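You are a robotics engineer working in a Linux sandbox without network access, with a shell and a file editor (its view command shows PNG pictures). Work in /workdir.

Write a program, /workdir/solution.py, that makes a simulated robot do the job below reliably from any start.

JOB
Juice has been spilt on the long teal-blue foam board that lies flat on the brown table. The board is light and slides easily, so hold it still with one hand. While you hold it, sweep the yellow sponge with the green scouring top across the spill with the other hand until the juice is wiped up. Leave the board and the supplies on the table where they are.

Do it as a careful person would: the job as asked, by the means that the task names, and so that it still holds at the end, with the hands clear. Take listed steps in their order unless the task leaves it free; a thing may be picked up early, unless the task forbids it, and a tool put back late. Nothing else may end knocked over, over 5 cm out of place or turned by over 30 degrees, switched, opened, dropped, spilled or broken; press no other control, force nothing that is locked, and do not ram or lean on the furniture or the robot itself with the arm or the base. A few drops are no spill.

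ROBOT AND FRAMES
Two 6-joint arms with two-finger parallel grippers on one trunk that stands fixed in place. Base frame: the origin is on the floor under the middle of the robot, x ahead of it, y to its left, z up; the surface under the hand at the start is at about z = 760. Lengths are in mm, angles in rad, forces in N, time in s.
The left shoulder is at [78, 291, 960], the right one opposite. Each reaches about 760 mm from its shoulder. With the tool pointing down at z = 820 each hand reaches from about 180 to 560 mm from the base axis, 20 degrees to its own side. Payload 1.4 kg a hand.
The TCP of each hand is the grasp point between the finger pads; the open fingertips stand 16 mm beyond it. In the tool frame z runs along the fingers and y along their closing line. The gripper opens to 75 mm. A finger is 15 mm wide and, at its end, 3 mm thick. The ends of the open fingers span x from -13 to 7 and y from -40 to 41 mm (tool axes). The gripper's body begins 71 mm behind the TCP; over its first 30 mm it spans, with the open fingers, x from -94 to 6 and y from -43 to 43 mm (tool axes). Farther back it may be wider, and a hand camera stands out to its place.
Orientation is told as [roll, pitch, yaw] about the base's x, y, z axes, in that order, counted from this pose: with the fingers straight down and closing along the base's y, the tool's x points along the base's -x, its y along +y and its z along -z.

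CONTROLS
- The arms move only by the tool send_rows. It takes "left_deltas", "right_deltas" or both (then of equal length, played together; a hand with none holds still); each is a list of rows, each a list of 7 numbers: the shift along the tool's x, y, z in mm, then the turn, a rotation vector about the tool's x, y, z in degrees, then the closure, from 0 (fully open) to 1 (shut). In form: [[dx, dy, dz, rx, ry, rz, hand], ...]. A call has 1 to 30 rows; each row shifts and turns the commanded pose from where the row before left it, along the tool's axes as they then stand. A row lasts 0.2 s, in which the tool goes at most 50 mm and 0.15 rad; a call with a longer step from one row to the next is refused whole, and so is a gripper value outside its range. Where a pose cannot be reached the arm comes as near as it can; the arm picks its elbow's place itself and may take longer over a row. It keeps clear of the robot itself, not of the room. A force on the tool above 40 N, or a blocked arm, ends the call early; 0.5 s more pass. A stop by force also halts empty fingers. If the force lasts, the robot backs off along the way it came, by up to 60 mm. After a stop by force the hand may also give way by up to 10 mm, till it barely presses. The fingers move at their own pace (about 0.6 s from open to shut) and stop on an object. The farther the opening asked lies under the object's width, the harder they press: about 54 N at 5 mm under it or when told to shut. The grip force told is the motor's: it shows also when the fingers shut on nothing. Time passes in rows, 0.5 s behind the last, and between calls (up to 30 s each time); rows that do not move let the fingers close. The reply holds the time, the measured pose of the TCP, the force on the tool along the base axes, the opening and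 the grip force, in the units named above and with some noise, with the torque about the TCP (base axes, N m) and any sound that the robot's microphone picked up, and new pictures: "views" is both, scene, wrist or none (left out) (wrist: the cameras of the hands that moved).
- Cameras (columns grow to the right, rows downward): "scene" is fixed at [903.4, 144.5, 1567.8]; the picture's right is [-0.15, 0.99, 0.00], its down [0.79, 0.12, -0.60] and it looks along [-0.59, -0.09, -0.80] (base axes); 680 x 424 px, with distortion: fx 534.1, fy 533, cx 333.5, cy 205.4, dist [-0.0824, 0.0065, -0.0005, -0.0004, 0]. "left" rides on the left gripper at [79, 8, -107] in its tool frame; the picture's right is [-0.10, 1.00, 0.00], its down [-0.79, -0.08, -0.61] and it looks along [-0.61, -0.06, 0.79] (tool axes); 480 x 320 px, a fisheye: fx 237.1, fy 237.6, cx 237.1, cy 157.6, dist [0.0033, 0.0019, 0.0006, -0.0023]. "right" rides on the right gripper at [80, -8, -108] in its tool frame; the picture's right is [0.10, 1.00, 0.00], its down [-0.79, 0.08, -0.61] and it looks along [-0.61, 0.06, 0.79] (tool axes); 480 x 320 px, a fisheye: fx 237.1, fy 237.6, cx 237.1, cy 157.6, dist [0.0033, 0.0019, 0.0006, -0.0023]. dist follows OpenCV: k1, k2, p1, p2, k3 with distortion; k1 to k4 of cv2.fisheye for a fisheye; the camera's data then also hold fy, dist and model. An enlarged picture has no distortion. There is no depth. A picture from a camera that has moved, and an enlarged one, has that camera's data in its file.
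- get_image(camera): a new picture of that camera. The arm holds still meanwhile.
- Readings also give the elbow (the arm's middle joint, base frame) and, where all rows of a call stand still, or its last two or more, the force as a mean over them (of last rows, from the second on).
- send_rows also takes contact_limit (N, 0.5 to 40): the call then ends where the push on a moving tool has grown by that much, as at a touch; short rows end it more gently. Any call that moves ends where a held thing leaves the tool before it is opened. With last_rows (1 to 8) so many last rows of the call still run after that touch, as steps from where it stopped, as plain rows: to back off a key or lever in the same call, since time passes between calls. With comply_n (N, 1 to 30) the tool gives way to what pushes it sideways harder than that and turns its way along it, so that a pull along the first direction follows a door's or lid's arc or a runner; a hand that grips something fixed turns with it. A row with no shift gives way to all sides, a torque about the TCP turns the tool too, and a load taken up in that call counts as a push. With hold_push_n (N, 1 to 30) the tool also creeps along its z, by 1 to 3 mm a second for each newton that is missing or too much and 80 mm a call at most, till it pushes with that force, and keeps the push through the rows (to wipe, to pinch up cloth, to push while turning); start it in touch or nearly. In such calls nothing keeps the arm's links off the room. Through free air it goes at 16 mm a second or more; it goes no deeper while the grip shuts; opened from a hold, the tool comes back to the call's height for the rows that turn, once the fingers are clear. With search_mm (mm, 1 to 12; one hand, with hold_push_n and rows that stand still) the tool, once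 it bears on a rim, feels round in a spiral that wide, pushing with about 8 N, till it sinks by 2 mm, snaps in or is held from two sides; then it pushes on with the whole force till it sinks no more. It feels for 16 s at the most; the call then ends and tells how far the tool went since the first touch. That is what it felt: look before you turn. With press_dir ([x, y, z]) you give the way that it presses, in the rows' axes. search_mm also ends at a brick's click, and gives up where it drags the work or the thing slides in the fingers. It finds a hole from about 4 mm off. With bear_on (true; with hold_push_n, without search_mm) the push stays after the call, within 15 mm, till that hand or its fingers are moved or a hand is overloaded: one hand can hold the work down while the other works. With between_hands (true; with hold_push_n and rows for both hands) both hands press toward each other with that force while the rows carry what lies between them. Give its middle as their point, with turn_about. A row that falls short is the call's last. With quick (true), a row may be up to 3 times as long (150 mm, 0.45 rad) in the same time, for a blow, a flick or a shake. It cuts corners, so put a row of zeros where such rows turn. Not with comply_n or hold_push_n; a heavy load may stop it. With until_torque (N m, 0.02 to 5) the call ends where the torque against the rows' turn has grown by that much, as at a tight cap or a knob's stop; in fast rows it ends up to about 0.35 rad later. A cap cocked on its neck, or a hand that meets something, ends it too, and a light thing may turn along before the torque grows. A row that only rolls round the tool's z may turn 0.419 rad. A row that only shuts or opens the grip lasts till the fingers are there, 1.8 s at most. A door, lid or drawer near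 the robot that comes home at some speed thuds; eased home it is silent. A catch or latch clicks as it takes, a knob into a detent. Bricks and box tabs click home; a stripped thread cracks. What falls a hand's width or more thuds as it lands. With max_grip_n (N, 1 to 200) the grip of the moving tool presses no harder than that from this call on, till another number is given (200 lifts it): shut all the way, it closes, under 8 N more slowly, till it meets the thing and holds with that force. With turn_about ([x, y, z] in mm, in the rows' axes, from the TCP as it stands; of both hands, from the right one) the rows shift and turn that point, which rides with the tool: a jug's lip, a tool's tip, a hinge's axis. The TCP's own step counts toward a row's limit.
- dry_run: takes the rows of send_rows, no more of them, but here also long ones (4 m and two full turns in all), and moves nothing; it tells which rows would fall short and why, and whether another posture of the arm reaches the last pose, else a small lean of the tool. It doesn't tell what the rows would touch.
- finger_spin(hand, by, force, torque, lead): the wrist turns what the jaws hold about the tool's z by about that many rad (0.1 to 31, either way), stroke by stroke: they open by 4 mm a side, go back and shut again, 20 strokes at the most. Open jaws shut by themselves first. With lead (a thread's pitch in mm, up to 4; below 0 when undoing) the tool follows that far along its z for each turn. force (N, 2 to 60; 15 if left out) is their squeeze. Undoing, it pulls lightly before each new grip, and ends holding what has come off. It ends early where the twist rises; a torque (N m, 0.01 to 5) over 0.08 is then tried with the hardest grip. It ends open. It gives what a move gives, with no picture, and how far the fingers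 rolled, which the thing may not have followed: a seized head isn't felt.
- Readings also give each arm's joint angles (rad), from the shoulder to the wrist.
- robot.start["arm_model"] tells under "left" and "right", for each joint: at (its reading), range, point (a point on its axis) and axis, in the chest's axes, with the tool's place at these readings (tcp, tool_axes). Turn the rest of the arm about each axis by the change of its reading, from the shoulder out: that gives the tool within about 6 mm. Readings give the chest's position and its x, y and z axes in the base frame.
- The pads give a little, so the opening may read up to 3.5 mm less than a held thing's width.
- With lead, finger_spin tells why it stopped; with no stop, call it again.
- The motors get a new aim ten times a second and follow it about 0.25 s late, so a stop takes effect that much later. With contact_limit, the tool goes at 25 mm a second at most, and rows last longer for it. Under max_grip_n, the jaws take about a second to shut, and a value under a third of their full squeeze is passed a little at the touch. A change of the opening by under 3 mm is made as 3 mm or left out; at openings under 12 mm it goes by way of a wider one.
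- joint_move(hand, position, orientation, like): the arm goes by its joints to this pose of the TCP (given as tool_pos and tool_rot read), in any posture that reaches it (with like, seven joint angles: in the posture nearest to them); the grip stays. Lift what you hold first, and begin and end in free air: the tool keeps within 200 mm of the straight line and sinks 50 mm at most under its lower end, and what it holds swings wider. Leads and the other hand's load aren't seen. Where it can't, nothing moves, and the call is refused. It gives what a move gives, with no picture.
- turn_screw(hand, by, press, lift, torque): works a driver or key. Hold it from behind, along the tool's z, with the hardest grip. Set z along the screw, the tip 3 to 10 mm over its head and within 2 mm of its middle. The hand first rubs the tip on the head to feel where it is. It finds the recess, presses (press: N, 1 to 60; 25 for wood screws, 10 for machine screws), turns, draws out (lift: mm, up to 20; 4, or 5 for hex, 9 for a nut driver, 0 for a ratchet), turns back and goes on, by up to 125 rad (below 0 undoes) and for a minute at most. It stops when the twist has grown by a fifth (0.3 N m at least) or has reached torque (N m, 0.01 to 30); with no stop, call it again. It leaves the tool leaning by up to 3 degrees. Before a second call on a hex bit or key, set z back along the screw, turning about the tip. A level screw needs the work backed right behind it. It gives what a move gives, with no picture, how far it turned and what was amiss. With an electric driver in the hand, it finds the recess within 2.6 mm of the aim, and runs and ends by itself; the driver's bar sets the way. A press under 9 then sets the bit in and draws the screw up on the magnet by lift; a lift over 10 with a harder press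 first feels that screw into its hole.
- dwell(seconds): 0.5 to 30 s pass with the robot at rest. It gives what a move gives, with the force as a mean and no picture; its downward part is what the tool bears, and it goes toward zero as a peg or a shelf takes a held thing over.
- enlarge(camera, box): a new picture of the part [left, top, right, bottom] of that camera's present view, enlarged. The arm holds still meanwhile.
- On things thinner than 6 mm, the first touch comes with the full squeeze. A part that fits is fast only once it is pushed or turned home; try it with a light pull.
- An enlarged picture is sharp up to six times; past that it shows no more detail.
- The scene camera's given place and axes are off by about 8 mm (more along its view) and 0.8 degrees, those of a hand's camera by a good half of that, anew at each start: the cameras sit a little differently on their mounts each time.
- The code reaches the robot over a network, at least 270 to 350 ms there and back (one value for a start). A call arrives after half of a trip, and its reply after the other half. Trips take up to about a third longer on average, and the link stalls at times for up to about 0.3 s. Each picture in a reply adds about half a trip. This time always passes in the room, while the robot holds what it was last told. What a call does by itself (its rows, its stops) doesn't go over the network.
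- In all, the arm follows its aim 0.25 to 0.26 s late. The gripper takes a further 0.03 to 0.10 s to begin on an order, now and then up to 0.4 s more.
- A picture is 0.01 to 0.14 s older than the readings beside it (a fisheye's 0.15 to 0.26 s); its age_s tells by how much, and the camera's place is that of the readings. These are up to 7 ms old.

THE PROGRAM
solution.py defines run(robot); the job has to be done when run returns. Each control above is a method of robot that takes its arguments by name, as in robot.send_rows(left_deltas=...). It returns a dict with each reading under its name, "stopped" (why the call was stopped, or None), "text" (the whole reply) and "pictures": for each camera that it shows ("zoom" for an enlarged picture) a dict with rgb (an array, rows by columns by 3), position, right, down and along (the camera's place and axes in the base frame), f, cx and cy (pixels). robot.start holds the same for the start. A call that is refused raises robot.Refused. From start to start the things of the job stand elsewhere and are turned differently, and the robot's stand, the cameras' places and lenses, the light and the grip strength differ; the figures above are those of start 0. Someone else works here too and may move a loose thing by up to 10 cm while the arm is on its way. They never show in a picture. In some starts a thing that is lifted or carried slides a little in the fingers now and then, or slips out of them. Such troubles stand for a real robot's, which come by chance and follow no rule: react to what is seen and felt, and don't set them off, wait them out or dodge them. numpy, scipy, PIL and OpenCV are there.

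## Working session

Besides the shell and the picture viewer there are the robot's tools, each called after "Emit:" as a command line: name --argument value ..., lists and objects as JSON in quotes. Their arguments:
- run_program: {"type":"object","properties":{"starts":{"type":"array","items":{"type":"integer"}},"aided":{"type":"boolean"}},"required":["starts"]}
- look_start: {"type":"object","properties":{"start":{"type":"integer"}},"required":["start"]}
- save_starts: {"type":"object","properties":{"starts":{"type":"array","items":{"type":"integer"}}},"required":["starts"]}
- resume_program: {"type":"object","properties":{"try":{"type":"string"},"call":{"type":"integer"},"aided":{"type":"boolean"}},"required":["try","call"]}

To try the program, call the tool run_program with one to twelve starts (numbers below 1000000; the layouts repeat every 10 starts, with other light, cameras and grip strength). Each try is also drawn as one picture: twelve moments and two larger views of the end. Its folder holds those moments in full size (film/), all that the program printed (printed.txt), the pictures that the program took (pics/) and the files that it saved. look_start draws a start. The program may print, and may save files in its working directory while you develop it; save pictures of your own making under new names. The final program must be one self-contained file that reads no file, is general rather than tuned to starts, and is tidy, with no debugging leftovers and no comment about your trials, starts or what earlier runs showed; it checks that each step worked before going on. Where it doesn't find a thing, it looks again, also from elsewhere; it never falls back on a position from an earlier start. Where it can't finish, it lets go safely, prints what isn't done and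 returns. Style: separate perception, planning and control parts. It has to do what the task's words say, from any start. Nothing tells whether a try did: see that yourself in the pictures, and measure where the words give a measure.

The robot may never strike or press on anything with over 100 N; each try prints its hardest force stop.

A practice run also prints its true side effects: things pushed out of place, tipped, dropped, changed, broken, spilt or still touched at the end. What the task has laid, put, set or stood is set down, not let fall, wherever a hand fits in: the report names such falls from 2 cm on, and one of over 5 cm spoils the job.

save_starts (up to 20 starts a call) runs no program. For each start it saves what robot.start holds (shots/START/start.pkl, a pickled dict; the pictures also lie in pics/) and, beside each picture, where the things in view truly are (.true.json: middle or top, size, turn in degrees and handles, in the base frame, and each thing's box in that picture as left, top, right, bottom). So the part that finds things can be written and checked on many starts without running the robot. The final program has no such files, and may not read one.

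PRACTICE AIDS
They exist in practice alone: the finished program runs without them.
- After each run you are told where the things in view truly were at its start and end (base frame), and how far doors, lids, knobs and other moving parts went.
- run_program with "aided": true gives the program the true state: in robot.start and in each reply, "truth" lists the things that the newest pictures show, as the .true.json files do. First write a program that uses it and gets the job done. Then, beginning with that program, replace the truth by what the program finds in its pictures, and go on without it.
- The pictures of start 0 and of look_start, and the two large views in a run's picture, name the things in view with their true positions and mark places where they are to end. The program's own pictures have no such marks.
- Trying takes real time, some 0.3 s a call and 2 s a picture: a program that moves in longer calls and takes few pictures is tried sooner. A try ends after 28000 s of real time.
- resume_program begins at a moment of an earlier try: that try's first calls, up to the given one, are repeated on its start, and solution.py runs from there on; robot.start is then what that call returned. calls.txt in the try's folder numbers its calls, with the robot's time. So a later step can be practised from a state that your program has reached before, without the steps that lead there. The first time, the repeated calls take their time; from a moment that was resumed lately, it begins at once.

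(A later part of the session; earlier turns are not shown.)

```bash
    """Both fingertips on the board's middle line, clear of the strokes, on the holding hand's side."""
    along = board.to_local(spill.centre)[0] + side * (spill.size[0] / 2 + 205)
    place = board.to_world([np.clip(along, 60 - board.size[0] / 2, board.size[0] / 2 - 60), 0.0])
    pose = make_pose(place, 0.0, 0.0, 0.0)
    return raised(pose, BOARD_Z + tip_drop(pose))


def board_look_pose(kinematics, place):
    """A steep, close view of this place on the board, between the open fingers."""
    heading = heading_of(place - kinematics.points[0, :2])
    return make_pose(place - 115 * direction(heading), BOARD_Z + 140, heading, 0.0)


def table_look_pose(place, side):
    """A view from high over the open middle of the table, with this place clear of the fingers."""
    heading = heading_of(place - [150.0, side * 100.0])
    spot = place - 165 * direction(heading)
    return make_pose([np.clip(spot[0], 270, 480), spot[1]], TABLE_Z + 255, heading, 25.0)


# ------------------------------------------------------------------------------ control

class Arm:
    """Turns poses into rows, allowing for the arm's calibration and its joints' friction."""

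    FRICTION = np.array([0.004, 0.013, 0.009, 0.005, 0.004, 0.004])  # rad that each joint trails by

    def __init__(self, name, start):
        self.name = name
        self.side = 1.0 if name == "left" else -1.0
        self.kinematics = Kinematics(start["arm_model"][name], np.array(start["chest position"]))
        self.calibration = Calibration(self.kinematics)
        self.closure = OPEN
        self.lead = np.zeros(6)
        self.read(start)
        self.anchor()

    def read(self, reply):
        self.joints = np.array(reply[f"{self.name}_joint angles"])[self.kinematics.moving]
        self.gap = reply[f"{self.name}_finger_gap"]
        self.pressing = bool(reply.get(f"{self.name}_still pressing with"))

    def measured(self):
        tcp, axes, _, _ = self.kinematics.forward(self.joints + self.calibration.joint_offsets)
        heading, roll, pitch = Rotation.from_matrix(axes[0] @ FINGERS_DOWN).as_euler("ZXY", degrees=True)
        return np.r_[tcp[0], heading, -pitch, roll]

    def anchor(self):
        """Reckon the next move from where the arm has really come to rest."""
        self.pose, self.aim = self.measured(), self.joints
        tcp, axes, _, _ = self.kinematics.forward(self.joints + self.lead)
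        self.command = tcp[0], axes[0]

    def rows_through(self, poses, step=30.0):
        """Rows that take the tool through the poses, at most step mm in each."""
        path = []
        for pose in poses:
            path.extend(interpolate(self.pose, pose, step))
            self.pose = pose
        commands = []
        for aim in self.kinematics.inverse(np.array(path))[0] - self.calibration.joint_offsets:
            self.lead = np.clip(self.lead + 2 * (aim - self.aim), -self.FRICTION, self.FRICTION)
            self.aim = aim
            commands.append(aim + self.lead)
        rows = []
        for tcp, axes in zip(*self.kinematics.forward(commands)[:2]):
            shift = self.command[1].T @ (tcp - self.command[0])
            turn = Rotation.from_matrix(self.command[1].T @ axes).as_rotvec(degrees=True)
            parts = int(np.ceil(max(1.0, np.linalg.norm(shift) / 48, np.linalg.norm(turn) / 8.4)))
            for _ in range(parts):
                rows.append([*(shift / parts).tolist(), *(turn / parts).tolist(), self.closure])
                shift = turn_matrix(np.radians(turn / parts)).T @ shift
            self.command = tcp, axes
        return rows

    def rows_still(self, count, closure=None):
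        if closure is not None:
            self.closure = closure
        return [[0.0] * 6 + [self.closure] for _ in range(count)]


class Body:
    """Both arms and the cameras, behind the robot's calls."""

    MAX_ROWS = 30

    def __init__(self, robot):
        self.robot = robot
        self.arms = {name: Arm(name, robot.start) for name in ("left", "right")}
        self.scene = Calibration()

    def views_in(self, reply):
        return {name: View(picture, self.arms[name].calibration, self.arms[name].joints)
                if name in self.arms else View(picture, self.scene)
                for name, picture in reply["pictures"].items()}

    def take_in(self, reply):
        for arm in self.arms.values():
            arm.read(reply)
        return self.views_in(reply)

    def picture(self, camera):
        return self.take_in(self.robot.get_image(camera=camera))[camera]

    def play(self, moves, views=None, **options):
        """Play each arm's rows together and return the views taken at the end."""
        length = max(map(len, moves.values())) + (2 if views else 0)
        moves = {arm: rows + arm.rows_still(length - len(rows)) for arm, rows in moves.items()}
        for first in range(0, length, self.MAX_ROWS):
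            call = {f"{arm.name}_deltas": rows[first:first + self.MAX_ROWS] for arm, rows in moves.items()}
            if views and first + self.MAX_ROWS >= length:
                call["views"] = views
            try:
                reply = self.robot.send_rows(**call, **options)
                seen, trouble = self.take_in(reply), reply["stopped"]
            except self.robot.Refused as refusal:
                seen, trouble = {}, f"a move was refused: {refusal}"
            if trouble:
                for arm in moves:
                    arm.anchor()
                raise Mishap(trouble)
        return seen


class Job:
    """The steps of the job, each checked before the next."""

    HOLD_FORCE = 15.0
    GRIP_FORCE = 14.0
    TRIPS = 6

    def __init__(self, robot):
        self.body = Body(robot)
        self.start_views = self.body.views_in(robot.start)
        self.wiper, self.holder = self.body.arms["right"], self.body.arms["left"]
        self.board = self.spill = self.hold = self.ground = None
        self.sponge_place = self.home = None
        self.board_views, self.table_views = [], []

    def do(self):
        self.survey()
        self.hold_board()
        for _ in range(self.TRIPS):
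            try:
                plan = self.take_sponge()
                if self.spill is not None:
                    self.wipe(plan)
                self.return_sponge(plan)
                self.inspect()
            except Mishap as mishap:
                print(f"Trying again: {mishap}")
                self.free_wiper()
                continue
            if self.spill is None:
                return
        raise GiveUp("the sponge is not back in its place" if self.spill is None else "juice is left on the board")

    # Looking

    def survey(self):
        """Find the board and the spill, and bring each hand over its part of the board."""
        views = list(self.start_views.values())
        board = find_board(views)
        for place in ([350.0, 0.0], [400.0, 120.0], [400.0, -120.0]):
            if board is not None:
                break
            moves = {arm: arm.rows_through([make_pose(np.add(place, [-60, arm.side * 150]), TABLE_Z + 290, 0, 0)])
                     for arm in self.body.arms.values()}
            views = list(self.body.play(moves, views="both").values())
            board = find_board(views)
        if board is None:
            raise GiveUp("the board was not found, so nothing is wiped")
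        self.board = board
        sightings = [find_sponge(view, board) for view in views]
        sightings = sorted((item for item in sightings if item[0] is not None), key=lambda item: not item[1])
        self.sponge_place = sightings[0][0].centre if sightings else None
        spill = find_spill([view for view in views if view.joints is not None], board)
        if spill is not None and board.to_local(spill.centre)[0] > 0:
            self.wiper, self.holder = self.holder, self.wiper
        for along in (0.0, 0.3, -0.1):
            guess = spill or Patch(self.board.to_world([self.wiper.side * along * board.size[0], 0]), 0, np.zeros(2))
            spill = self.look_at_board(guess)
            if spill is not None:
                self.spill = spill
                return
        raise GiveUp("no juice was found on the board, so nothing is wiped")

    def look_at_board(self, spot):
        """Look closely at this spot, the holding hand ready over its own; return the spill seen."""
        for arm in self.body.arms.values():
            arm.anchor()
        moves = {self.holder: self.holder.rows_through([raised(hold_pose(self.board, spot, self.holder.side), 90)]),
                 self.wiper: self.wiper.rows_still(2)
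                 + self.wiper.rows_through([board_look_pose(self.wiper.kinematics, spot.centre)])}
        views = self.body.play(moves, views="both")
        self.board_views = list(views.values())
        self.table_views = [views[self.wiper.name]]
        self.board = find_board(self.board_views) or self.board
        return find_spill([views[self.wiper.name]], self.board)

    def look_for_sponge(self):
        """Find the sponge from above, where it was last seen or else across the table, and map what stands round it."""
        side = self.wiper.side
        places = [np.array([x, side * y]) for x, y in ((520.0, 120.0), (480.0, 260.0), (400.0, 0.0), (560.0, -30.0))]
        if self.sponge_place is not None:
            places.insert(0, self.sponge_place)
        for _ in range(7):
            if not places:
                break
            pose = table_look_pose(places.pop(0), side)
            view = self.body.play({self.wiper: self.wiper.rows_through([pose])}, views="wrist")[self.wiper.name]
            self.table_views.append(view)
            if self.home is None:
                self.board = find_board(self.board_views + [view]) or self.board
            sponge, whole = find_sponge(view, self.board)
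            if whole:
                self.sponge_place = sponge.centre
                self.ground = Ground(self.table_views, self.board, self.hold)
                return sponge
            if sponge is not None:
                places.insert(0, sponge.centre)
        raise GiveUp("the sponge was not found")

    def inspect(self):
        """Look at the wiped part of the board again."""
        pose = board_look_pose(self.wiper.kinematics, self.wiped.centre)
        way = [gateway(self.ground, raised(self.wiper.pose, 40), pose), pose]
        view = self.body.play({self.wiper: self.wiper.rows_through(way)}, views="wrist")[self.wiper.name]
        self.spill = find_spill([view], self.board)

    # Holding the board

    def hold_board(self):
        arm = self.holder
        self.hold = hold_pose(self.board, self.spill, arm.side)
        for _ in range(3):
            try:
                arm.anchor()
                self.body.play({arm: arm.rows_through([raised(self.hold, 15)], 20)
                                + arm.rows_through([raised(self.hold, -4)], 6)})
                self.body.play({arm: arm.rows_still(8)}, hold_push_n=self.HOLD_FORCE, bear_on=True)
            except Mishap as mishap:
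                print(f"Trying again: {mishap}")
                continue
            if arm.pressing and abs(arm.measured()[2] - self.hold[2]) < 15:
                return
        raise GiveUp("the board could not be held, so it is not wiped")

    # The sponge

    def take_sponge(self):
        """Close in on the sponge, looking again from right over it, and grip it."""
        arm = self.wiper
        strokes = None if self.spill is None else stroke_places(self.spill, self.board, arm.side)
        sponge = self.look_for_sponge()
        plan = self.plan(sponge, strokes)
        hover = backed_off(plan.take, HOVER)
        arm.anchor()
        rows = arm.rows_through([gateway(self.ground, raised(hover, 50), arm.pose)])
        for _ in range(4):
            view = self.body.play({arm: rows + arm.rows_through([hover], 22)}, views="wrist")[arm.name]
            seen, whole = find_sponge(view, self.board)
            if not whole or not seen.matches(sponge, 35, 20):
                self.sponge_place = sponge.centre if seen is None else seen.centre
                self.table_views = self.table_views[:1]
                raise Mishap("the sponge is no longer where it was seen")
            settled = seen.matches(sponge, 12, 8)
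            sponge, plan = seen, self.follow(plan, sponge, seen)
            hover, rows = backed_off(plan.take, HOVER), []
            if settled:
                break
        self.close_on(plan.take)
        if self.home is None:
            self.home, plan.leave = sponge, plan.take
        return plan

    def plan(self, sponge, strokes):
        plan = plan_trip(self.wiper.kinematics, self.ground, self.board, sponge, self.home or sponge, strokes)
        if plan is None:
            raise GiveUp("the sponge lies where it cannot be gripped for the job")
        return plan

    @staticmethod
    def follow(plan, before, now):
        shift = np.r_[now.centre - before.centre, 0, half_turn(now.heading - before.heading), 0, 0]
        return Plan(plan.take + shift, plan.wipe_heading, plan.leave)

    def close_on(self, pose):
        """Feel for the surface with the fingertips astride the sponge, rise a little, and grip."""
        arm = self.wiper
        arm.anchor()
        level = np.r_[pose[:5], 0.0]
        touch = raised(pose, tip_drop(pose) - tip_drop(level) - TIP_CLEARANCE)
        self.body.play({arm: arm.rows_through([backed_off(pose, 45)], 15) + arm.rows_through([pose], 10)
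                        + arm.rows_through([raised(touch, -12)], 6)})
        error = arm.measured()[2] - touch[2]
        if error > 13:
            raise Mishap("a finger came down on top of the sponge")
        self.height_error = error
        rows = arm.rows_through([raised(pose, error)], 10) + arm.rows_still(1)
        self.body.play({arm: rows})
        self.body.play({arm: arm.rows_still(3, SHUT)}, max_grip_n=self.GRIP_FORCE)
        self.grip_height = arm.measured()[2] - error - pose[2]
        self.check_grip()

    def check_grip(self):
        if not 10 < self.wiper.gap < SPONGE_SIZE[1] + 3:
            raise Mishap("the sponge is not in the fingers")

    def wipe(self, plan):
        """Carry the sponge low to the board and sweep it to and fro across the spill."""
        arm = self.wiper
        places = stroke_places(self.spill, self.board, arm.side)
        rest = BOARD_Z + tip_drop(make_pose(places[0], 0, 0, plan.take[4])) + TIP_CLEARANCE + self.height_error
        strokes = [make_pose(place, rest - PRESS_DEPTH, plan.wipe_heading, plan.take[4]) for place in places]
        above = np.r_[strokes[0][:2], rest + CARRY_LIFT - 5, strokes[0][3:]]
        lifted = raised(arm.pose, CARRY_LIFT)
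        self.body.play({arm: arm.rows_through([lifted], 12)
                        + arm.rows_through([gateway(self.ground, lifted, above), above], 25)})
        self.check_grip()
        if not self.holder.pressing:
            self.hold_board()
        self.body.play({arm: arm.rows_through(strokes[:1], 10) + arm.rows_through(strokes[1:], 12)})
        self.check_grip()
        self.wiped, self.spill = self.spill, None

    def return_sponge(self, plan):
        """Set the sponge down where it lay, let go, and see that it is there."""
        arm = self.wiper
        down = raised(plan.leave, self.height_error)
        above = raised(down, CARRY_LIFT)
        lifted = np.r_[arm.pose[:2], above[2], arm.pose[3:]]
        self.body.play({arm: arm.rows_through([lifted], 12)
                        + arm.rows_through([gateway(self.ground, above, lifted), above], 25)
                        + arm.rows_through([raised(down, -5)], 7)})
        self.check_grip()
        rows = arm.rows_still(5, OPEN) + arm.rows_through([backed_off(down, HOVER)], 15)
        sponge, whole = find_sponge(self.body.play({arm: rows}, views="wrist")[arm.name], self.board)
        if not (whole and sponge.matches(self.home, 25, 15)):
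            raise Mishap("the sponge does not lie in its place")

    def free_wiper(self):
        """Open the wiping hand and draw it out into the open."""
        arm = self.wiper
        arm.anchor()
        up = backed_off(arm.pose, HOVER)
        way = [up] if self.ground is None else [up, gateway(self.ground, raised(up, 50), self.board.centre)]
        self.body.play({arm: arm.rows_still(4, OPEN) + arm.rows_through(way, 20)})

    def clear_hands(self):
        moves = {}
        for arm in self.body.arms.values():
            arm.anchor()
            moves[arm] = arm.rows_through([np.r_[arm.pose[:2], max(arm.pose[2], BOARD_Z + 140), arm.pose[3:]]], 25)
        self.body.play(moves)


def run(robot):
    job = Job(robot)
    try:
        job.do()
        print("The juice is wiped up and the sponge is back in its place.")
    except (GiveUp, Mishap) as reason:
        print(f"Not done: {reason}.")
    job.clear_hands()
E
cat > my/c8.py <<'E'
import pickle,json,time,sys
from main import *
from cam import truth
np.set_printoptions(precision=1,suppress=True,linewidth=170)
class R: pass
for s in range(20):
    r=R(); r.start=pickle.load(open(f'shots/{s}/start.pkl','rb')); T=truth(s)
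    t=time.time(); j=Job(r); v=list(j.start_views.values()); b=find_board(v); dt=time.time()-t
    if b is None: print(s,'no board'); continue
    B=T['teal foam board']; S=np.array(T['sponge']['centre'][:2])
    sp=find_spill(v[1:],b)
    o=f"{s:2d} {dt:.1f}s b{b.centre-B['centre'][:2]} {b.heading-B['yaw']:.1f} {b.size} spill{None if sp is None else (b.to_local(sp.centre),sp.size)} dq{np.degrees(j.wiper.calibration.joint_offsets)} "
    for n,w in j.start_views.items():
        p,whole=find_sponge(w,b); o+=f" {n[0]}:"+('-' if p is None else f"{p.centre-S}{'W' if whole else ''}")
    print(o.replace('array','').replace('  ',' '))
E
python3 my/c8.py
```

```text
 0 0.3s b[10.8 1.3] 0.3 [599.7 219.9] spill(([-102.9, -52.9]), ([38., 42.])) dq[-0.2 0.2 -0.1 -0.2 0.6 -2.8] s:[ 9.6 -0.6]W r:[24.  1.9]W l:-
 1 0.3s b[ 3. -6.2] -0.1 [587.8 214.9] spill(([-97.9, -52.5]), ([52., 38.])) dq[-0.1 0.1 0.3 0.5 0.7 -0.5] s:[-2. -2.9]W r:[6.7 5.8] l:[ 2.8 -6.5]W
 2 0.3s b[ 4.1 -2.1] 0.1 [597.8 217.5] spill(([-100.9, -53.8]), ([48., 34.])) dq[ 0.5 -0.2 -0.5 0.1 1.4 -2.5] s:[ 1.6 -0.8]W r:[ 6. -2.1]W l:[ -7. -14.5]
 3 0.3s b[2.6 2. ] 0.5 [593.7 218.6] spill(([-99.8, -53.3]), ([54., 36.])) dq[-0.4 0.1 0.6 1.1 -1.3 0. ] s:[1. 5.3]W r:[7.9 7.1]W l:[6.8 0.6]W
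 4 0.3s b[3.3 1.5] 0.4 [598.7 219.5] spill(([-100.4, -53.8]), ([50., 36.])) dq[ 0.1 0.1 0.1 0.1 -1.1 -1.2] s:[1.8 2.5]W r:[12.8 5.6]W l:-
 5 0.3s b[ 1.1 -2.9] -0.3 [597.4 218.3] spill(([-99.7, -53.1]), ([50., 36.])) dq[ 0.2 0.1 0.3 0.5 1.7 -1.2] s:[-1.8 -2.6]W r:[ 4.9 -2.7]W l:[ 5.9 -10.9]W
 6 0.2s b[ 8.3 -1.1] -0.5 [593.2 218.2] spill(([-96.6, -52.1]), ([48., 42.])) dq[ 0.3 -0.3 -0.6 0.2 -0. -0.2] s:[-1.1 10.9] r:[ -3.9 -13.3]W l:[ 6.9 -0.9]W
 7 0.3s b[ 5.8 -3.2] 0.1 [592.7 217.6] spill(([-95.4, -54.8]), ([46., 36.])) dq[ 0.2 -0.1 0.  0.6 0.4 0.3] s:[2.8 0.8]W r:[23.1 29.5] l:[ 9.9 -7.3]W
 8 0.3s b[ 6.7 -4.2] -0.0 [598.8 219.1] spill(([-98.4, -53.5]), ([50., 36.])) dq[-0.2 -0.8 -1. -0. -0.3 0.5] s:[ 3.7 -4.6]W r:[ 9.6 -5. ]W l:[ -8.2 -30.9]
 9 0.3s b[ 7.6 -8.1] -0.2 [589.9 216.9] spill(([-95.9, -55.5]), ([46., 34.])) dq[-0.3 -0.1 -0.2 -0.2 1.3 -2.1] s:[ 0.7 -4.6]W r:[ 9.2 -4.9]W l:[11.4 -5.1]W
10 0.3s b[3.8 0.6] 0.4 [596.1 218.8] spill(([-101. , -53.4]), ([42., 44.])) dq[ 0.4 -0.1 0.  0.9 0.5 -2.5] s:[-9.4 -2. ] r:[13.2 3.2]W l:[ 6.6 -6.3]W
11 0.3s b[-1.7 -1.6] 0.1 [594.2 215.9] spill(([-100.1, -53. ]), ([54., 38.])) dq[-0. -0.  0.3 0.7 0.1 -0.8] s:[-4.4 2.1]W r:[ 7.2 24. ] l:[ 0.2 -4.4]W
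12 0.4s b[5. 2.3] 0.6 [609.6 220.8] spill(([-103.8, -53.4]), ([46., 34.])) dq[ 0.4 -0.6 -1.  0.1 1.4 -3.2] s:[14.3 -6.7]W r:[13. -2.9]W l:[ 2. -10.7]
13 0.3s b[0.3 7.1] 0.6 [597.9 218.9] spill(([-101.9, -54.5]), ([46., 34.])) dq[-0.3 -0.2 0.3 1. -1.2 -0.3] s:[4.9 3. ]W r:[ 3.7 49. ] l:[-1.1 2.7]
14 0.4s b[1.7 4.3] -0.4 [597.5 218.4] spill(([-100.7, -53.2]), ([52., 36.])) dq[-0.5 0.2 0.5 0.3 -1.1 -0.1] s:[-1.3 3.4]W r:[10.1 3.7]W l:[ 3.2 21.9]
15 0.4s b[-4.5 -2.7] 0.6 [600.8 219.3] spill(([-100.4, -54.7]), ([52., 38.])) dq[ 0.1 0.1 0.4 0.8 1.3 -2.3] s:[-4.5 -1.7]W r:[ 2.6 -2.1]W l:[ 2.3 -6.5]W
16 0.4s b[ 6.1 -1. ] 0.0 [603.7 222.3] spill(([-97.9, -55.2]), ([52., 44.])) dq[ 0.1 -0.3 -0.3 -0.3 0.3 -1. ] s:[ 8.3 -6. ]W r:[ -1.3 -30.4] l:[11.7 -5.4]W
17 0.4s b[-6.2 2.2] 1.2 [610.3 222.7] spill(([-101.1, -56.4]), ([52., 38.])) dq[-0.1 -0.4 -0.3 0.6 0.2 -0.6] s:[-0.8 -3.2]W r:[16.5 11.9] l:[ 7.6 -10.8]W
18 0.4s b[0. 1.9] 0.2 [600. 218.9] spill(([-101. , -54.4]), ([58., 42.])) dq[-0.2 -0.2 -0.3 -0.5 -0.9 0.5] s:[-0.8 0. ]W r:[3.8 1.5]W l:[ 4.1 -4. ]W
19 0.4s b[-0.4 -0.5] 0.8 [604.3 222.1] spill(([-100.1, -56.1]), ([40., 30.])) dq[ 0.4 -0.6 -0.5 0.7 1.5 -2.5] s:[0.9 1.3]W r:[11.6 1.1]W l:[28.8 23.4]
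```

```bash
cd /workdir; ls; ls my runs; wc -l my/main.py; nproc; free -g
```

```text
my
pics
runs
shots
solution.py
start0
my:
a.png
c1.py
c2.py
c3.py
c4.py
c5.py
c6.py
c7.py
c8.py
cam.py
e1.py
e2.py
e3.py
kin.py
lib0.py
main.py
scenes0.png
scenes10.png
sheet.py
tab.py
wr.png

runs:
002_start0
003_start2
004_start2
899 my/main.py
2
               total        used        free      shared  buff/cache   available
Mem:               3           0           3           0           0           3
Swap:              0           0           0
```

```bash
cd /workdir; sed -n 1,520p my/main.py
```

```text
"""Wipe a juice spill off a foam board: one hand holds the board down, the other works the sponge.

Lengths are in mm. A pose is [x, y, z, heading, tilt, roll], its angles in degrees: the
heading turns the hand about the vertical, the tilt points the fingers forward along the
heading, and the roll leans the hand sideways about the heading.
"""

from dataclasses import dataclass

import cv2
import numpy as np
from scipy.optimize import least_squares
from scipy.spatial.transform import Rotation

TABLE_Z = 760.0
BOARD_Z = TABLE_Z + 5.0
SPONGE_SIZE = np.array([90.0, 60.0])
SCOURER_HEIGHT = 28.0  # middle of the green layer over the sponge's bottom
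FINGERTIPS = np.array([[x, y, 16.0] for x in (-13.0, 7.0) for y in (-39.0, 39.0)])
FINGERS_DOWN = np.diag([-1.0, 1.0, -1.0])
OPEN, SHUT = 0.0, 1.0


class Mishap(Exception):
    """A step did not work; it may be tried again."""


class GiveUp(Exception):
    """The job cannot be finished."""


# ----------------------------------------------------------------------------- geometry

def direction(heading):
    return np.array([np.cos(np.radians(heading)), np.sin(np.radians(heading))])


def heading_of(vector):
    return np.degrees(np.arctan2(vector[1], vector[0]))


def half_turn(angle):
    """The same line's direction, between -90 and 90 degrees."""
    return (angle + 90.0) % 180.0 - 90.0


def turn_matrix(rotation_vector):
    return Rotation.from_rotvec(rotation_vector).as_matrix()


def tool_axes(poses):
    """The tool's x, y and z axes, as columns, for one pose or many."""
    angles = np.asarray(poses, float)[..., [3, 5, 4]] * [1, 1, -1]
    return Rotation.from_euler("ZXY", angles, degrees=True).as_matrix() @ FINGERS_DOWN


def make_pose(place, z, heading, tilt, roll=0.0):
    return np.array([place[0], place[1], z, heading, tilt, roll], float)


def raised(pose, by):
    return pose + [0, 0, by, 0, 0, 0]


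def backed_off(pose, by):
    """The pose drawn back along the fingers."""
    return np.r_[pose[:3] - by * tool_axes(pose)[:, 2], pose[3:]]


def tip_drop(pose):
    """How far the lowest fingertip lies under the TCP."""
    return -(FINGERTIPS @ tool_axes(pose)[2]).min()


def interpolate(start, end, step, turn=6.0):
    """Evenly spaced poses after start, up to and including end."""
    change = end - start
    count = int(np.ceil(max(1.0, np.linalg.norm(change[:3]) / step, np.linalg.norm(change[3:]) / turn)))
    return start + np.outer(np.arange(1, count + 1) / count, change)


@dataclass
class Patch:
    """A level rectangle; its heading runs along the first of its two sizes."""
    centre: np.ndarray
    heading: float
    size: np.ndarray

    @classmethod
    def around(cls, points):
        centre, size, angle = cv2.minAreaRect(np.asarray(points, np.float32))
        if size[0] < size[1]:
            size, angle = size[::-1], angle + 90.0
        return cls(np.array(centre), half_turn(angle), np.array(size))

    @property
    def axes(self):
        return np.array([direction(self.heading), direction(self.heading + 90.0)])

    def to_local(self, points):
        return (points - self.centre) @ self.axes.T

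    def to_world(self, local):
        return self.centre + np.asarray(local) @ self.axes

    def outside(self, points):
        """How far points lie outside the rectangle; negative inside."""
        return (np.abs(self.to_local(points)) - self.size / 2).max(axis=-1)

    def matches(self, other, distance, angle):
        return (np.linalg.norm(self.centre - other.centre) < distance
                and abs(half_turn(self.heading - other.heading)) < angle)


class Kinematics:
    """Forward and inverse kinematics of one arm, for many postures at once."""

    ELBOW, WRIST_PITCH, WRIST_YAW = 2, 3, 4

    def __init__(self, model, chest):
        self.moving = [i for i, axis in enumerate(model["axis"]) if any(axis)]
        self.rest = np.array(model["at"])[self.moving]
        self.limits = np.array(model["range"])[self.moving].T
        self.points = np.array(model["point"])[self.moving] + chest
        self.spindles = np.array(model["axis"])[self.moving]
        self.spindles /= np.linalg.norm(self.spindles, axis=1, keepdims=True)
        self.tcp = np.array(model["tcp"]) + chest
        self.axes = Rotation.from_matrix(np.transpose(model["tool_axes"])).as_matrix()

    def forward(self, joints):
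        """The TCP, the tool's axes, and each joint's place and axis."""
        joints = np.atleast_2d(joints)
        turn = np.tile(np.eye(3), (len(joints), 1, 1))
        shift = np.zeros((len(joints), 3))
        points, spindles = [], []
        for point, spindle, angle in zip(self.points, self.spindles, (joints - self.rest).T):
            points.append(turn @ point + shift)
            spindles.append(turn @ spindle)
            turn = turn @ turn_matrix(np.outer(angle, spindle))
            shift = points[-1] - turn @ point
        return turn @ self.tcp + shift, turn @ self.axes, np.stack(points, 1), np.stack(spindles, 1)

    def inverse(self, poses):
        """Joint angles nearest to the poses, and whether each pose is reached with room to spare."""
        poses = np.atleast_2d(poses)
        goal_axes = tool_axes(poses)
        joints = np.tile([0.4, 0.6, 1.5, 0.6, 1.57, 0.0], (len(poses), 1))
        lever = 200.0
        for _ in range(40):
            tcp, axes, points, spindles = self.forward(joints)
            twist = Rotation.from_matrix(goal_axes @ axes.transpose(0, 2, 1)).as_rotvec()
            error = np.hstack([poses[:, :3] - tcp, lever * twist])
            if np.abs(error).max() < 0.1:
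                break
            jacobian = np.concatenate([np.cross(spindles, tcp[:, None] - points), lever * spindles], axis=2)
            normal = jacobian @ jacobian.transpose(0, 2, 1) + 50.0 * np.eye(6)
            step = np.linalg.solve(normal, jacobian @ error[..., None])[..., 0]
            step /= np.maximum(1.0, np.abs(step).max(axis=1, keepdims=True) / 0.4)
            joints = np.clip(joints + step, *self.limits)
        room = np.minimum(joints - self.limits[0], self.limits[1] - joints)
        return joints, (np.abs(error).max(axis=1) < 1.0) & (room.min(axis=1) > 0.1) & (room[:, self.ELBOW] > 0.5)


# --------------------------------------------------------------------------- perception

class Calibration:
    """How a camera, and the arm that carries it, differ from their readings."""

    def __init__(self, kinematics=None):
        self.kinematics = kinematics
        degree = np.radians(1.0)
        if kinematics is None:
            self.spread = np.r_[[6.0] * 3, [0.6 * degree] * 3]
        else:
            self.spread = np.r_[[3.0] * 3, [0.4 * degree] * 3, np.array([0.8, 0.8, 1.2, 1.5, 1.5, 2.2]) * degree]
        self.values = np.zeros(len(self.spread))  # camera shift, camera turn, joint offsets

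    @property
    def joint_offsets(self):
        return self.values[6:]


class View:
    """A picture with the model of the camera that took it."""

    def __init__(self, picture, calibration, joints=None):
        self.colours = cv2.GaussianBlur(picture["rgb"].astype(np.float32), (0, 0), 0.8) + 1.0
        self.calibration, self.joints = calibration, joints
        self.origin = np.array(picture["position"], float)
        self.axes = np.column_stack([picture["right"], picture["down"], picture["along"]])
        self.focal = np.array([picture["f"], picture.get("fy", picture["f"])])
        self.middle = np.array([picture["cx"], picture["cy"]])
        self.fisheye = picture.get("model") == "fisheye"
        dist = list(picture.get("dist", [0.0, 0.0]))
        self.lens = (dist if self.fisheye else dist[:2])[::-1] + [1.0]

    def camera(self):
        """The camera's calibrated place and axes."""
        values = self.calibration.values
        origin, axes = self.origin + self.axes @ values[:3], self.axes @ turn_matrix(values[3:6])
        if self.joints is None:
            return origin, axes
        tcp, tool, _, _ = self.calibration.kinematics.forward([self.joints, self.joints + values[6:]])
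        turn = tool[1] @ tool[0].T
        return tcp[1] + turn @ (origin - tcp[0]), turn @ axes

    def rays(self, pixels):
        """Unit sight lines through the pixels, in the camera's axes."""
        flat = (np.asarray(pixels, float) - self.middle) / self.focal
        seen = np.linalg.norm(flat, axis=1) + 1e-9
        ideal = seen
        for _ in range(6):
            ideal = seen / np.polyval(self.lens, ideal ** 2)
        angle = ideal if self.fisheye else np.arctan(ideal)
        return np.column_stack([flat * (np.sin(angle) / seen)[:, None], np.cos(angle)])

    def cast(self, rays, z):
        """Where the sight lines meet a level plane, and how many mm a pixel spans there."""
        origin, axes = self.camera()
        lines = rays @ axes.T
        steepness = np.maximum(-lines[:, 2], 0.02)
        reach = (origin[2] - z) / steepness
        return origin[:2] + lines[:, :2] * reach[:, None], reach / (self.focal[0] * np.sqrt(steepness))

    def pixels_of(self, local):
        """The pixels of points given in the camera's axes."""
        radius = np.linalg.norm(local[..., :2], axis=-1) + 1e-9
        angle = np.minimum(np.arctan2(radius, local[..., 2]), 1.3)
        ideal = angle if self.fisheye else np.minimum(np.tan(angle), 1.5)
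        scale = ideal * np.polyval(self.lens, ideal ** 2) / radius
        return local[..., :2] * scale[..., None] * self.focal + self.middle

    def plan_view(self, grid, z):
        """The colours seen at a grid of places on a level plane; black where out of sight."""
        origin, axes = self.camera()
        points = np.concatenate([grid, np.full(grid.shape[:-1] + (1,), z)], axis=-1)
        pixels = self.pixels_of((points - origin) @ axes).astype(np.float32)
        return cv2.remap(self.colours, pixels, None, cv2.INTER_LINEAR, borderValue=(1, 1, 1))


def channels(colours):
    return np.moveaxis(colours, -1, 0)


def is_teal(colours):
    red, green, blue = channels(colours)
    return (red < 0.55 * blue) & (green > 0.65 * blue) & (green < 1.1 * blue) & (blue > 70)


def is_green(colours):
    red, green, blue = channels(colours)
    return (green > 1.15 * red) & (green > 1.15 * blue) & (green > 18)


def is_yellow(colours):
    red, green, blue = channels(colours)
    return (green > 0.8 * red) & (red > 0.7 * green) & (blue < 0.62 * green) & (green > 25)


def is_juice(colours):
    red, green, blue = channels(colours)
    return (red > 0.9 * blue) & (green < 0.88 * red) & (blue > 0.4 * red) & (red > 90)


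def is_table(colours):
    red, green, blue = channels(colours)
    return ((red > 1.08 * green) & (red < 2.0 * green) & (red > 30)
            & (green > 0.95 * blue) & (green < 1.65 * blue))


def opened(mask, size):
    disc = cv2.getStructuringElement(cv2.MORPH_ELLIPSE, (size, size))
    return cv2.morphologyEx(mask.astype(np.uint8), cv2.MORPH_OPEN, disc) > 0


def grown(mask, size):
    return cv2.dilate(mask.astype(np.uint8), cv2.getStructuringElement(cv2.MORPH_ELLIPSE, (size, size))) > 0


def blobs(mask, least):
    """The mask's connected parts with at least so many pixels, the largest first."""
    count, labels, stats, _ = cv2.connectedComponentsWithStats(mask.astype(np.uint8), connectivity=4)
    areas = stats[:, cv2.CC_STAT_AREA]
    return [labels == i for i in sorted(range(1, count), key=lambda i: -areas[i]) if areas[i] >= least]


def outline(mask):
    contours, _ = cv2.findContours(mask.astype(np.uint8), cv2.RETR_EXTERNAL, cv2.CHAIN_APPROX_NONE)
    return max(contours, key=len)[:, 0]


def within_reach(places):
    return (places[..., 0] > 130) & (places[..., 0] < 800) & (np.abs(places[..., 1]) < 680)


def board_edges(view):
    """Sight lines to the outline of the board, or None where it is not in the picture."""
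    red, green, blue = channels(view.colours)
    tealness = (green + blue) / 2 - red
    for blob in blobs(opened(is_teal(view.colours), 3), 2500):
        places, _ = view.cast(view.rays(outline(blob)), BOARD_Z)
        if within_reach(places).mean() < 0.8:
            continue
        level = tealness / np.median(tealness[blob])
        pixels = outline(blobs(grown(blob, 5) & (level > 0.5), 1)[0])
        pixels = pixels[((pixels > 3) & (pixels < np.array(level.shape[::-1]) - 4)).all(axis=1)]
        at = pixels[:, 1], pixels[:, 0]
        slope = np.column_stack([g[at] for g in np.gradient(level)[::-1]])
        sharpness = (slope ** 2).sum(axis=1) + 1e-9
        exact = pixels + np.clip(slope * ((0.5 - level[at]) / sharpness)[:, None], -1.5, 1.5)
        exact = exact[sharpness > 0.1 ** 2]
        if len(exact) > 100:
            return view.rays(exact[::max(1, len(exact) // 120)])
    return None


def fingertip_shift(view):
    """How far the camera sits to the side of its given place, by the open fingertips against the board."""
    tcp, tool, _, _ = view.calibration.kinematics.forward(view.joints)
    tips = (tcp[0] + np.array([[5.0, -38.0, 14.5], [5.0, 38.0, 14.5]]) @ tool[0].T - view.origin) @ view.axes
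    misses = []
    for column, row in view.pixels_of(tips):
        left, top = int(column) - 22, int(row) - 22
        window = view.colours[top:top + 45, left:left + 45]
        teal = is_teal(window)
        if teal[:6].mean() < 0.95:
            return None
        fingers = blobs(window[..., 2] < 0.55 * np.median(window[teal][:, 2]), 40)
        if not fingers or not fingers[0][-1].any():
            return None
        rows, columns = np.nonzero(fingers[0])
        misses.append(left + columns[rows <= rows.min() + 2].mean() - column)
    if abs(misses[0] - misses[1]) > 10:
        return None
    return -np.mean(misses) / view.focal[0] * np.linalg.norm(tips, axis=1).mean()


def find_board(views):
    """Fit the board's rectangle to its edges in all views, and with it the cameras' calibrations."""
    edges = [(view, rays) for view in views if (rays := board_edges(view)) is not None]
    if not edges:
        return None
    cameras = list({id(view.calibration): view.calibration for view, _ in edges}.values())
    earlier = [camera.values for camera in cameras]
    bounds = np.cumsum([5] + [len(camera.spread) for camera in cameras])
    tips = [(view.calibration, shift) for view, _ in edges
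            if view.joints is not None and (shift := fingertip_shift(view)) is not None]

    def apply(x):
        for camera, part in zip(cameras, np.split(x, bounds)[1:]):
            camera.values = part * camera.spread
        return Patch(x[:2] * 10, x[2], x[3:5] * 10)

    def edge_misses(board):
        cast = [view.cast(rays, BOARD_Z) for view, rays in edges]
        return np.concatenate([board.outside(places) / pixel for places, pixel in cast])

    def cost(x, tolerance):
        misses = edge_misses(apply(x))
        damped = 0.5 * np.sign(misses) * np.sqrt(np.log1p((misses / tolerance) ** 2))
        return np.r_[damped, x[5:], [(camera.values[0] - shift) / 0.7 for camera, shift in tips]]

    guess = Patch.around(np.vstack([view.cast(rays, BOARD_Z)[0] for view, rays in edges]))
    x = np.concatenate([guess.centre / 10, [guess.heading], guess.size / 10]
                       + [camera.values / camera.spread for camera in cameras])
    for tolerance in (12.0, 4.0, 1.2):
        x = least_squares(cost, x, args=(tolerance,), max_nfev=12, ftol=1e-3).x
    board = apply(x)
    if np.mean(np.abs(edge_misses(board)) < 2.0) < 0.55 or board.size.min() < 100:
        for camera, values in zip(cameras, earlier):
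            camera.values = values
        return None
    board.heading %= 180.0
    return board


def board_grid(board, cell=2.0, rim=8.0):
    along, across = (np.arange(rim - half, half - rim, cell) for half in board.size / 2)
    return board.to_world(np.stack(np.meshgrid(along, across), axis=-1))


def find_spill(views, board):
    """The rectangle, square to the board, that holds all juice seen on it; None if there is none."""
    grid = board_grid(board)
    wet = np.zeros(grid.shape[:2], bool)
    for view in views:
        for blob in blobs(opened(is_juice(view.plan_view(grid, BOARD_Z)), 3), 12):
            wet |= blob
    if not wet.any():
        return None
    local = board.to_local(grid[wet])
    low, high = local.min(axis=0), local.max(axis=0)
    return Patch(board.to_world((low + high) / 2), board.heading, high - low)


def find_sponge(view, board):
    """The green top, next to yellow, that is most like the sponge's, and whether all of it shows."""
    yellow = opened(is_yellow(view.colours), 2)
    found = []
    for blob in blobs(opened(is_green(view.colours), 3), 60):
        rays = view.rays(outline(blob))
        places, _ = view.cast(rays, TABLE_Z + SCOURER_HEIGHT)
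        top = Patch.around(places)
        if board.outside(top.centre) < 0:
            top = Patch.around(view.cast(rays, BOARD_Z + SCOURER_HEIGHT)[0])
        excess = top.size - SPONGE_SIZE
        if within_reach(places).all() and excess.max() < 45 and (grown(blob, 9) & yellow).any():
            whole = excess.min() > -8 and excess.max() < 25
            found.append((np.abs(excess - 4).sum(), top, whole))
    return min(found, key=lambda item: item[0])[1:] if found else (None, False)


class Ground:
    """A map of the distance from each place on the table to the nearest thing that stands on it."""

    CELL = 4.0
    CORNER = np.array([100.0, -700.0])

    def __init__(self, views, board, hold):
        steps = np.meshgrid(np.arange(200), np.arange(350), indexing="ij")
        grid = self.CORNER + self.CELL * np.stack(steps, axis=-1)
        near_edge = board.centre[0] - board.size[1] / 2
        free = (board.outside(grid) < 12) | (grid[..., 0] < near_edge + 20)
        for view in views:
            colours = view.plan_view(grid, TABLE_Z)
            green = opened(is_green(colours), 3)
            free |= opened(is_table(colours), 3) | grown(green, 3) | (is_yellow(colours) & grown(green, 21))
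        taken = opened(~free, 5) | (np.linalg.norm(grid - hold[:2], axis=-1) < 85)
        self.distance = self.CELL * (cv2.distanceTransform((~taken).astype(np.uint8), cv2.DIST_L2, 5)
                                     - cv2.distanceTransform(taken.astype(np.uint8), cv2.DIST_L2, 5))

    def room_at(self, places):
        cells = np.round((places[..., :2] - self.CORNER) / self.CELL).astype(int)
        cells = np.clip(cells, 0, np.array(self.distance.shape) - 1)
        return self.distance[cells[..., 0], cells[..., 1]]


# ----------------------------------------------------------------------------- planning

TIP_CLEARANCE = 9.0    # fingertips over the sponge's bottom in the grip
HOVER = 70.0           # back along the fingers from the grip
CARRY_LIFT = 22.0      # low, so that a sponge that slips out has no fall to speak of
PRESS_DEPTH = 22.0     # the soft arm turns this into a push of a few newtons
STROKE_COUNT = 6

# Balls that enclose the open hand and its camera: x, y, z in the tool's axes, and radius.
HAND_BALLS = np.array(
    [[x, side * y, z, radius] for side in (-1, 1) for x, y, z, radius in
     [(-3, 39, 8, 9), (-8, 44, -20, 13), (-8, 53, -58, 16), (-45, 54, -72, 16), (-78, 54, -72, 16), (88, 8, -118, 20)]]
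    + [[-44, 0, -95, 50], [-44, 0, -130, 42]], float)


@dataclass
class Plan:
    """One trip of the sponge: where it is taken, how the hand stands to wipe, where it is left."""
    take: np.ndarray
    wipe_heading: float
    leave: np.ndarray


def clearances(kinematics, ground, poses):
    """For each pose, the room between the arm and the things on the table; -inf if out of reach."""
    joints, reached = kinematics.inverse(poses)
    tcp, axes, points, _ = kinematics.forward(joints)
    balls = tcp[:, None] + HAND_BALLS[:, :3] @ axes.transpose(0, 2, 1)
    wrist = points[:, [kinematics.WRIST_PITCH, kinematics.WRIST_YAW]]
    room = np.minimum((ground.room_at(balls) - HAND_BALLS[:, 3]).min(axis=1), ground.room_at(wrist).min(axis=1) - 45)
    behind_tips = HAND_BALLS[:, 2] < -30
    high_enough = (balls[..., 2] - HAND_BALLS[:, 3])[:, behind_tips].min(axis=1) > BOARD_Z + 18
    return np.where(reached & high_enough, room, -np.inf)


def grip_pose(sponge, board, heading, tilt, roll):
    """The pose that holds the sponge by its long sides, the fingertips just clear of its bottom."""
    floor = BOARD_Z if board.outside(sponge.centre) < 0 else TABLE_Z
    level = make_pose(sponge.centre, 0.0, heading, tilt)
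    return make_pose(sponge.centre, floor + tip_drop(level) + TIP_CLEARANCE, heading, tilt, roll)


def best_grip(kinematics, ground, sponge, board, tilt):
    """The roomiest grip of the sponge with this tilt, and its merit."""
    headings = [h for h in sponge.heading + np.array([-180.0, 0.0, 180.0]) if abs(h) < 150]
    poses = np.array([grip_pose(sponge, board, h, tilt, roll) for h in headings for roll in (0, -5, 5, -10, 10)])
    stages = np.vstack([poses, [backed_off(pose, HOVER) for pose in poses]])
    room = clearances(kinematics, ground, stages).reshape(2, -1).min(axis=0)
    merit = np.minimum(room, 25.0) - 0.5 * np.abs(poses[:, 5]) - 0.02 * np.abs(poses[:, 3])
    return poses[merit.argmax()], merit.max()


def stroke_places(spill, board, side):
    """Where the sponge's middle goes: from beside the spill to and fro along the board, lane by lane."""
    middle = board.to_local(spill.centre)
    lanes = max(2, int(np.ceil(spill.size[1] / 35)))
    offsets = ((np.arange(lanes) + 0.5) / lanes - 0.5) * spill.size[1]
    offsets = np.resize(offsets, max(STROKE_COUNT, 2 * lanes) // 2)
    reach = spill.size[0] / 2 + 22
    local = [[side * (reach + 25), offsets[0]]]
    for offset in offsets:
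        local += [[side * reach, offset], [-side * reach, offset], [side * reach, offset]]
    inner = board.size / 2 - 35
    return board.to_world(np.clip(middle + np.array(local), -inner, inner))


def best_wipe_heading(kinematics, ground, places, tilt):
    """The heading, as near to the arm's own as it can be, that reaches all strokes; and its merit."""
    along_arm = heading_of(places.mean(axis=0) - kinematics.points[0, :2])
    swings = np.array([0.0, -12.0, 12.0, -25.0, 25.0, -40.0, 40.0])
    poses = [make_pose(place, BOARD_Z + 25, along_arm + swing, tilt) for swing in swings for place in places]
    room = clearances(kinematics, ground, np.array(poses)).reshape(len(swings), -1).min(axis=1)
    merit = np.minimum(room, 15.0) - 0.1 * np.abs(swings)
    return along_arm + swings[merit.argmax()], merit.max()


def plan_trip(kinematics, ground, board, sponge, home, strokes):
    """The sponge keeps its angle in the fingers, so one tilt has to suit taking, wiping and leaving."""
    best, best_merit = None, -np.inf
    for tilt in (0, 10, 18, 24, 30, 34, 38, 42):
        take, take_merit = best_grip(kinematics, ground, sponge, board, tilt)
        leave, leave_merit = (take, take_merit) if home is sponge else best_grip(kinematics, ground, home, board, tilt)
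        heading, wipe_merit = (0.0, 0.0) if strokes is None else best_wipe_heading(kinematics, ground, strokes, tilt)
```

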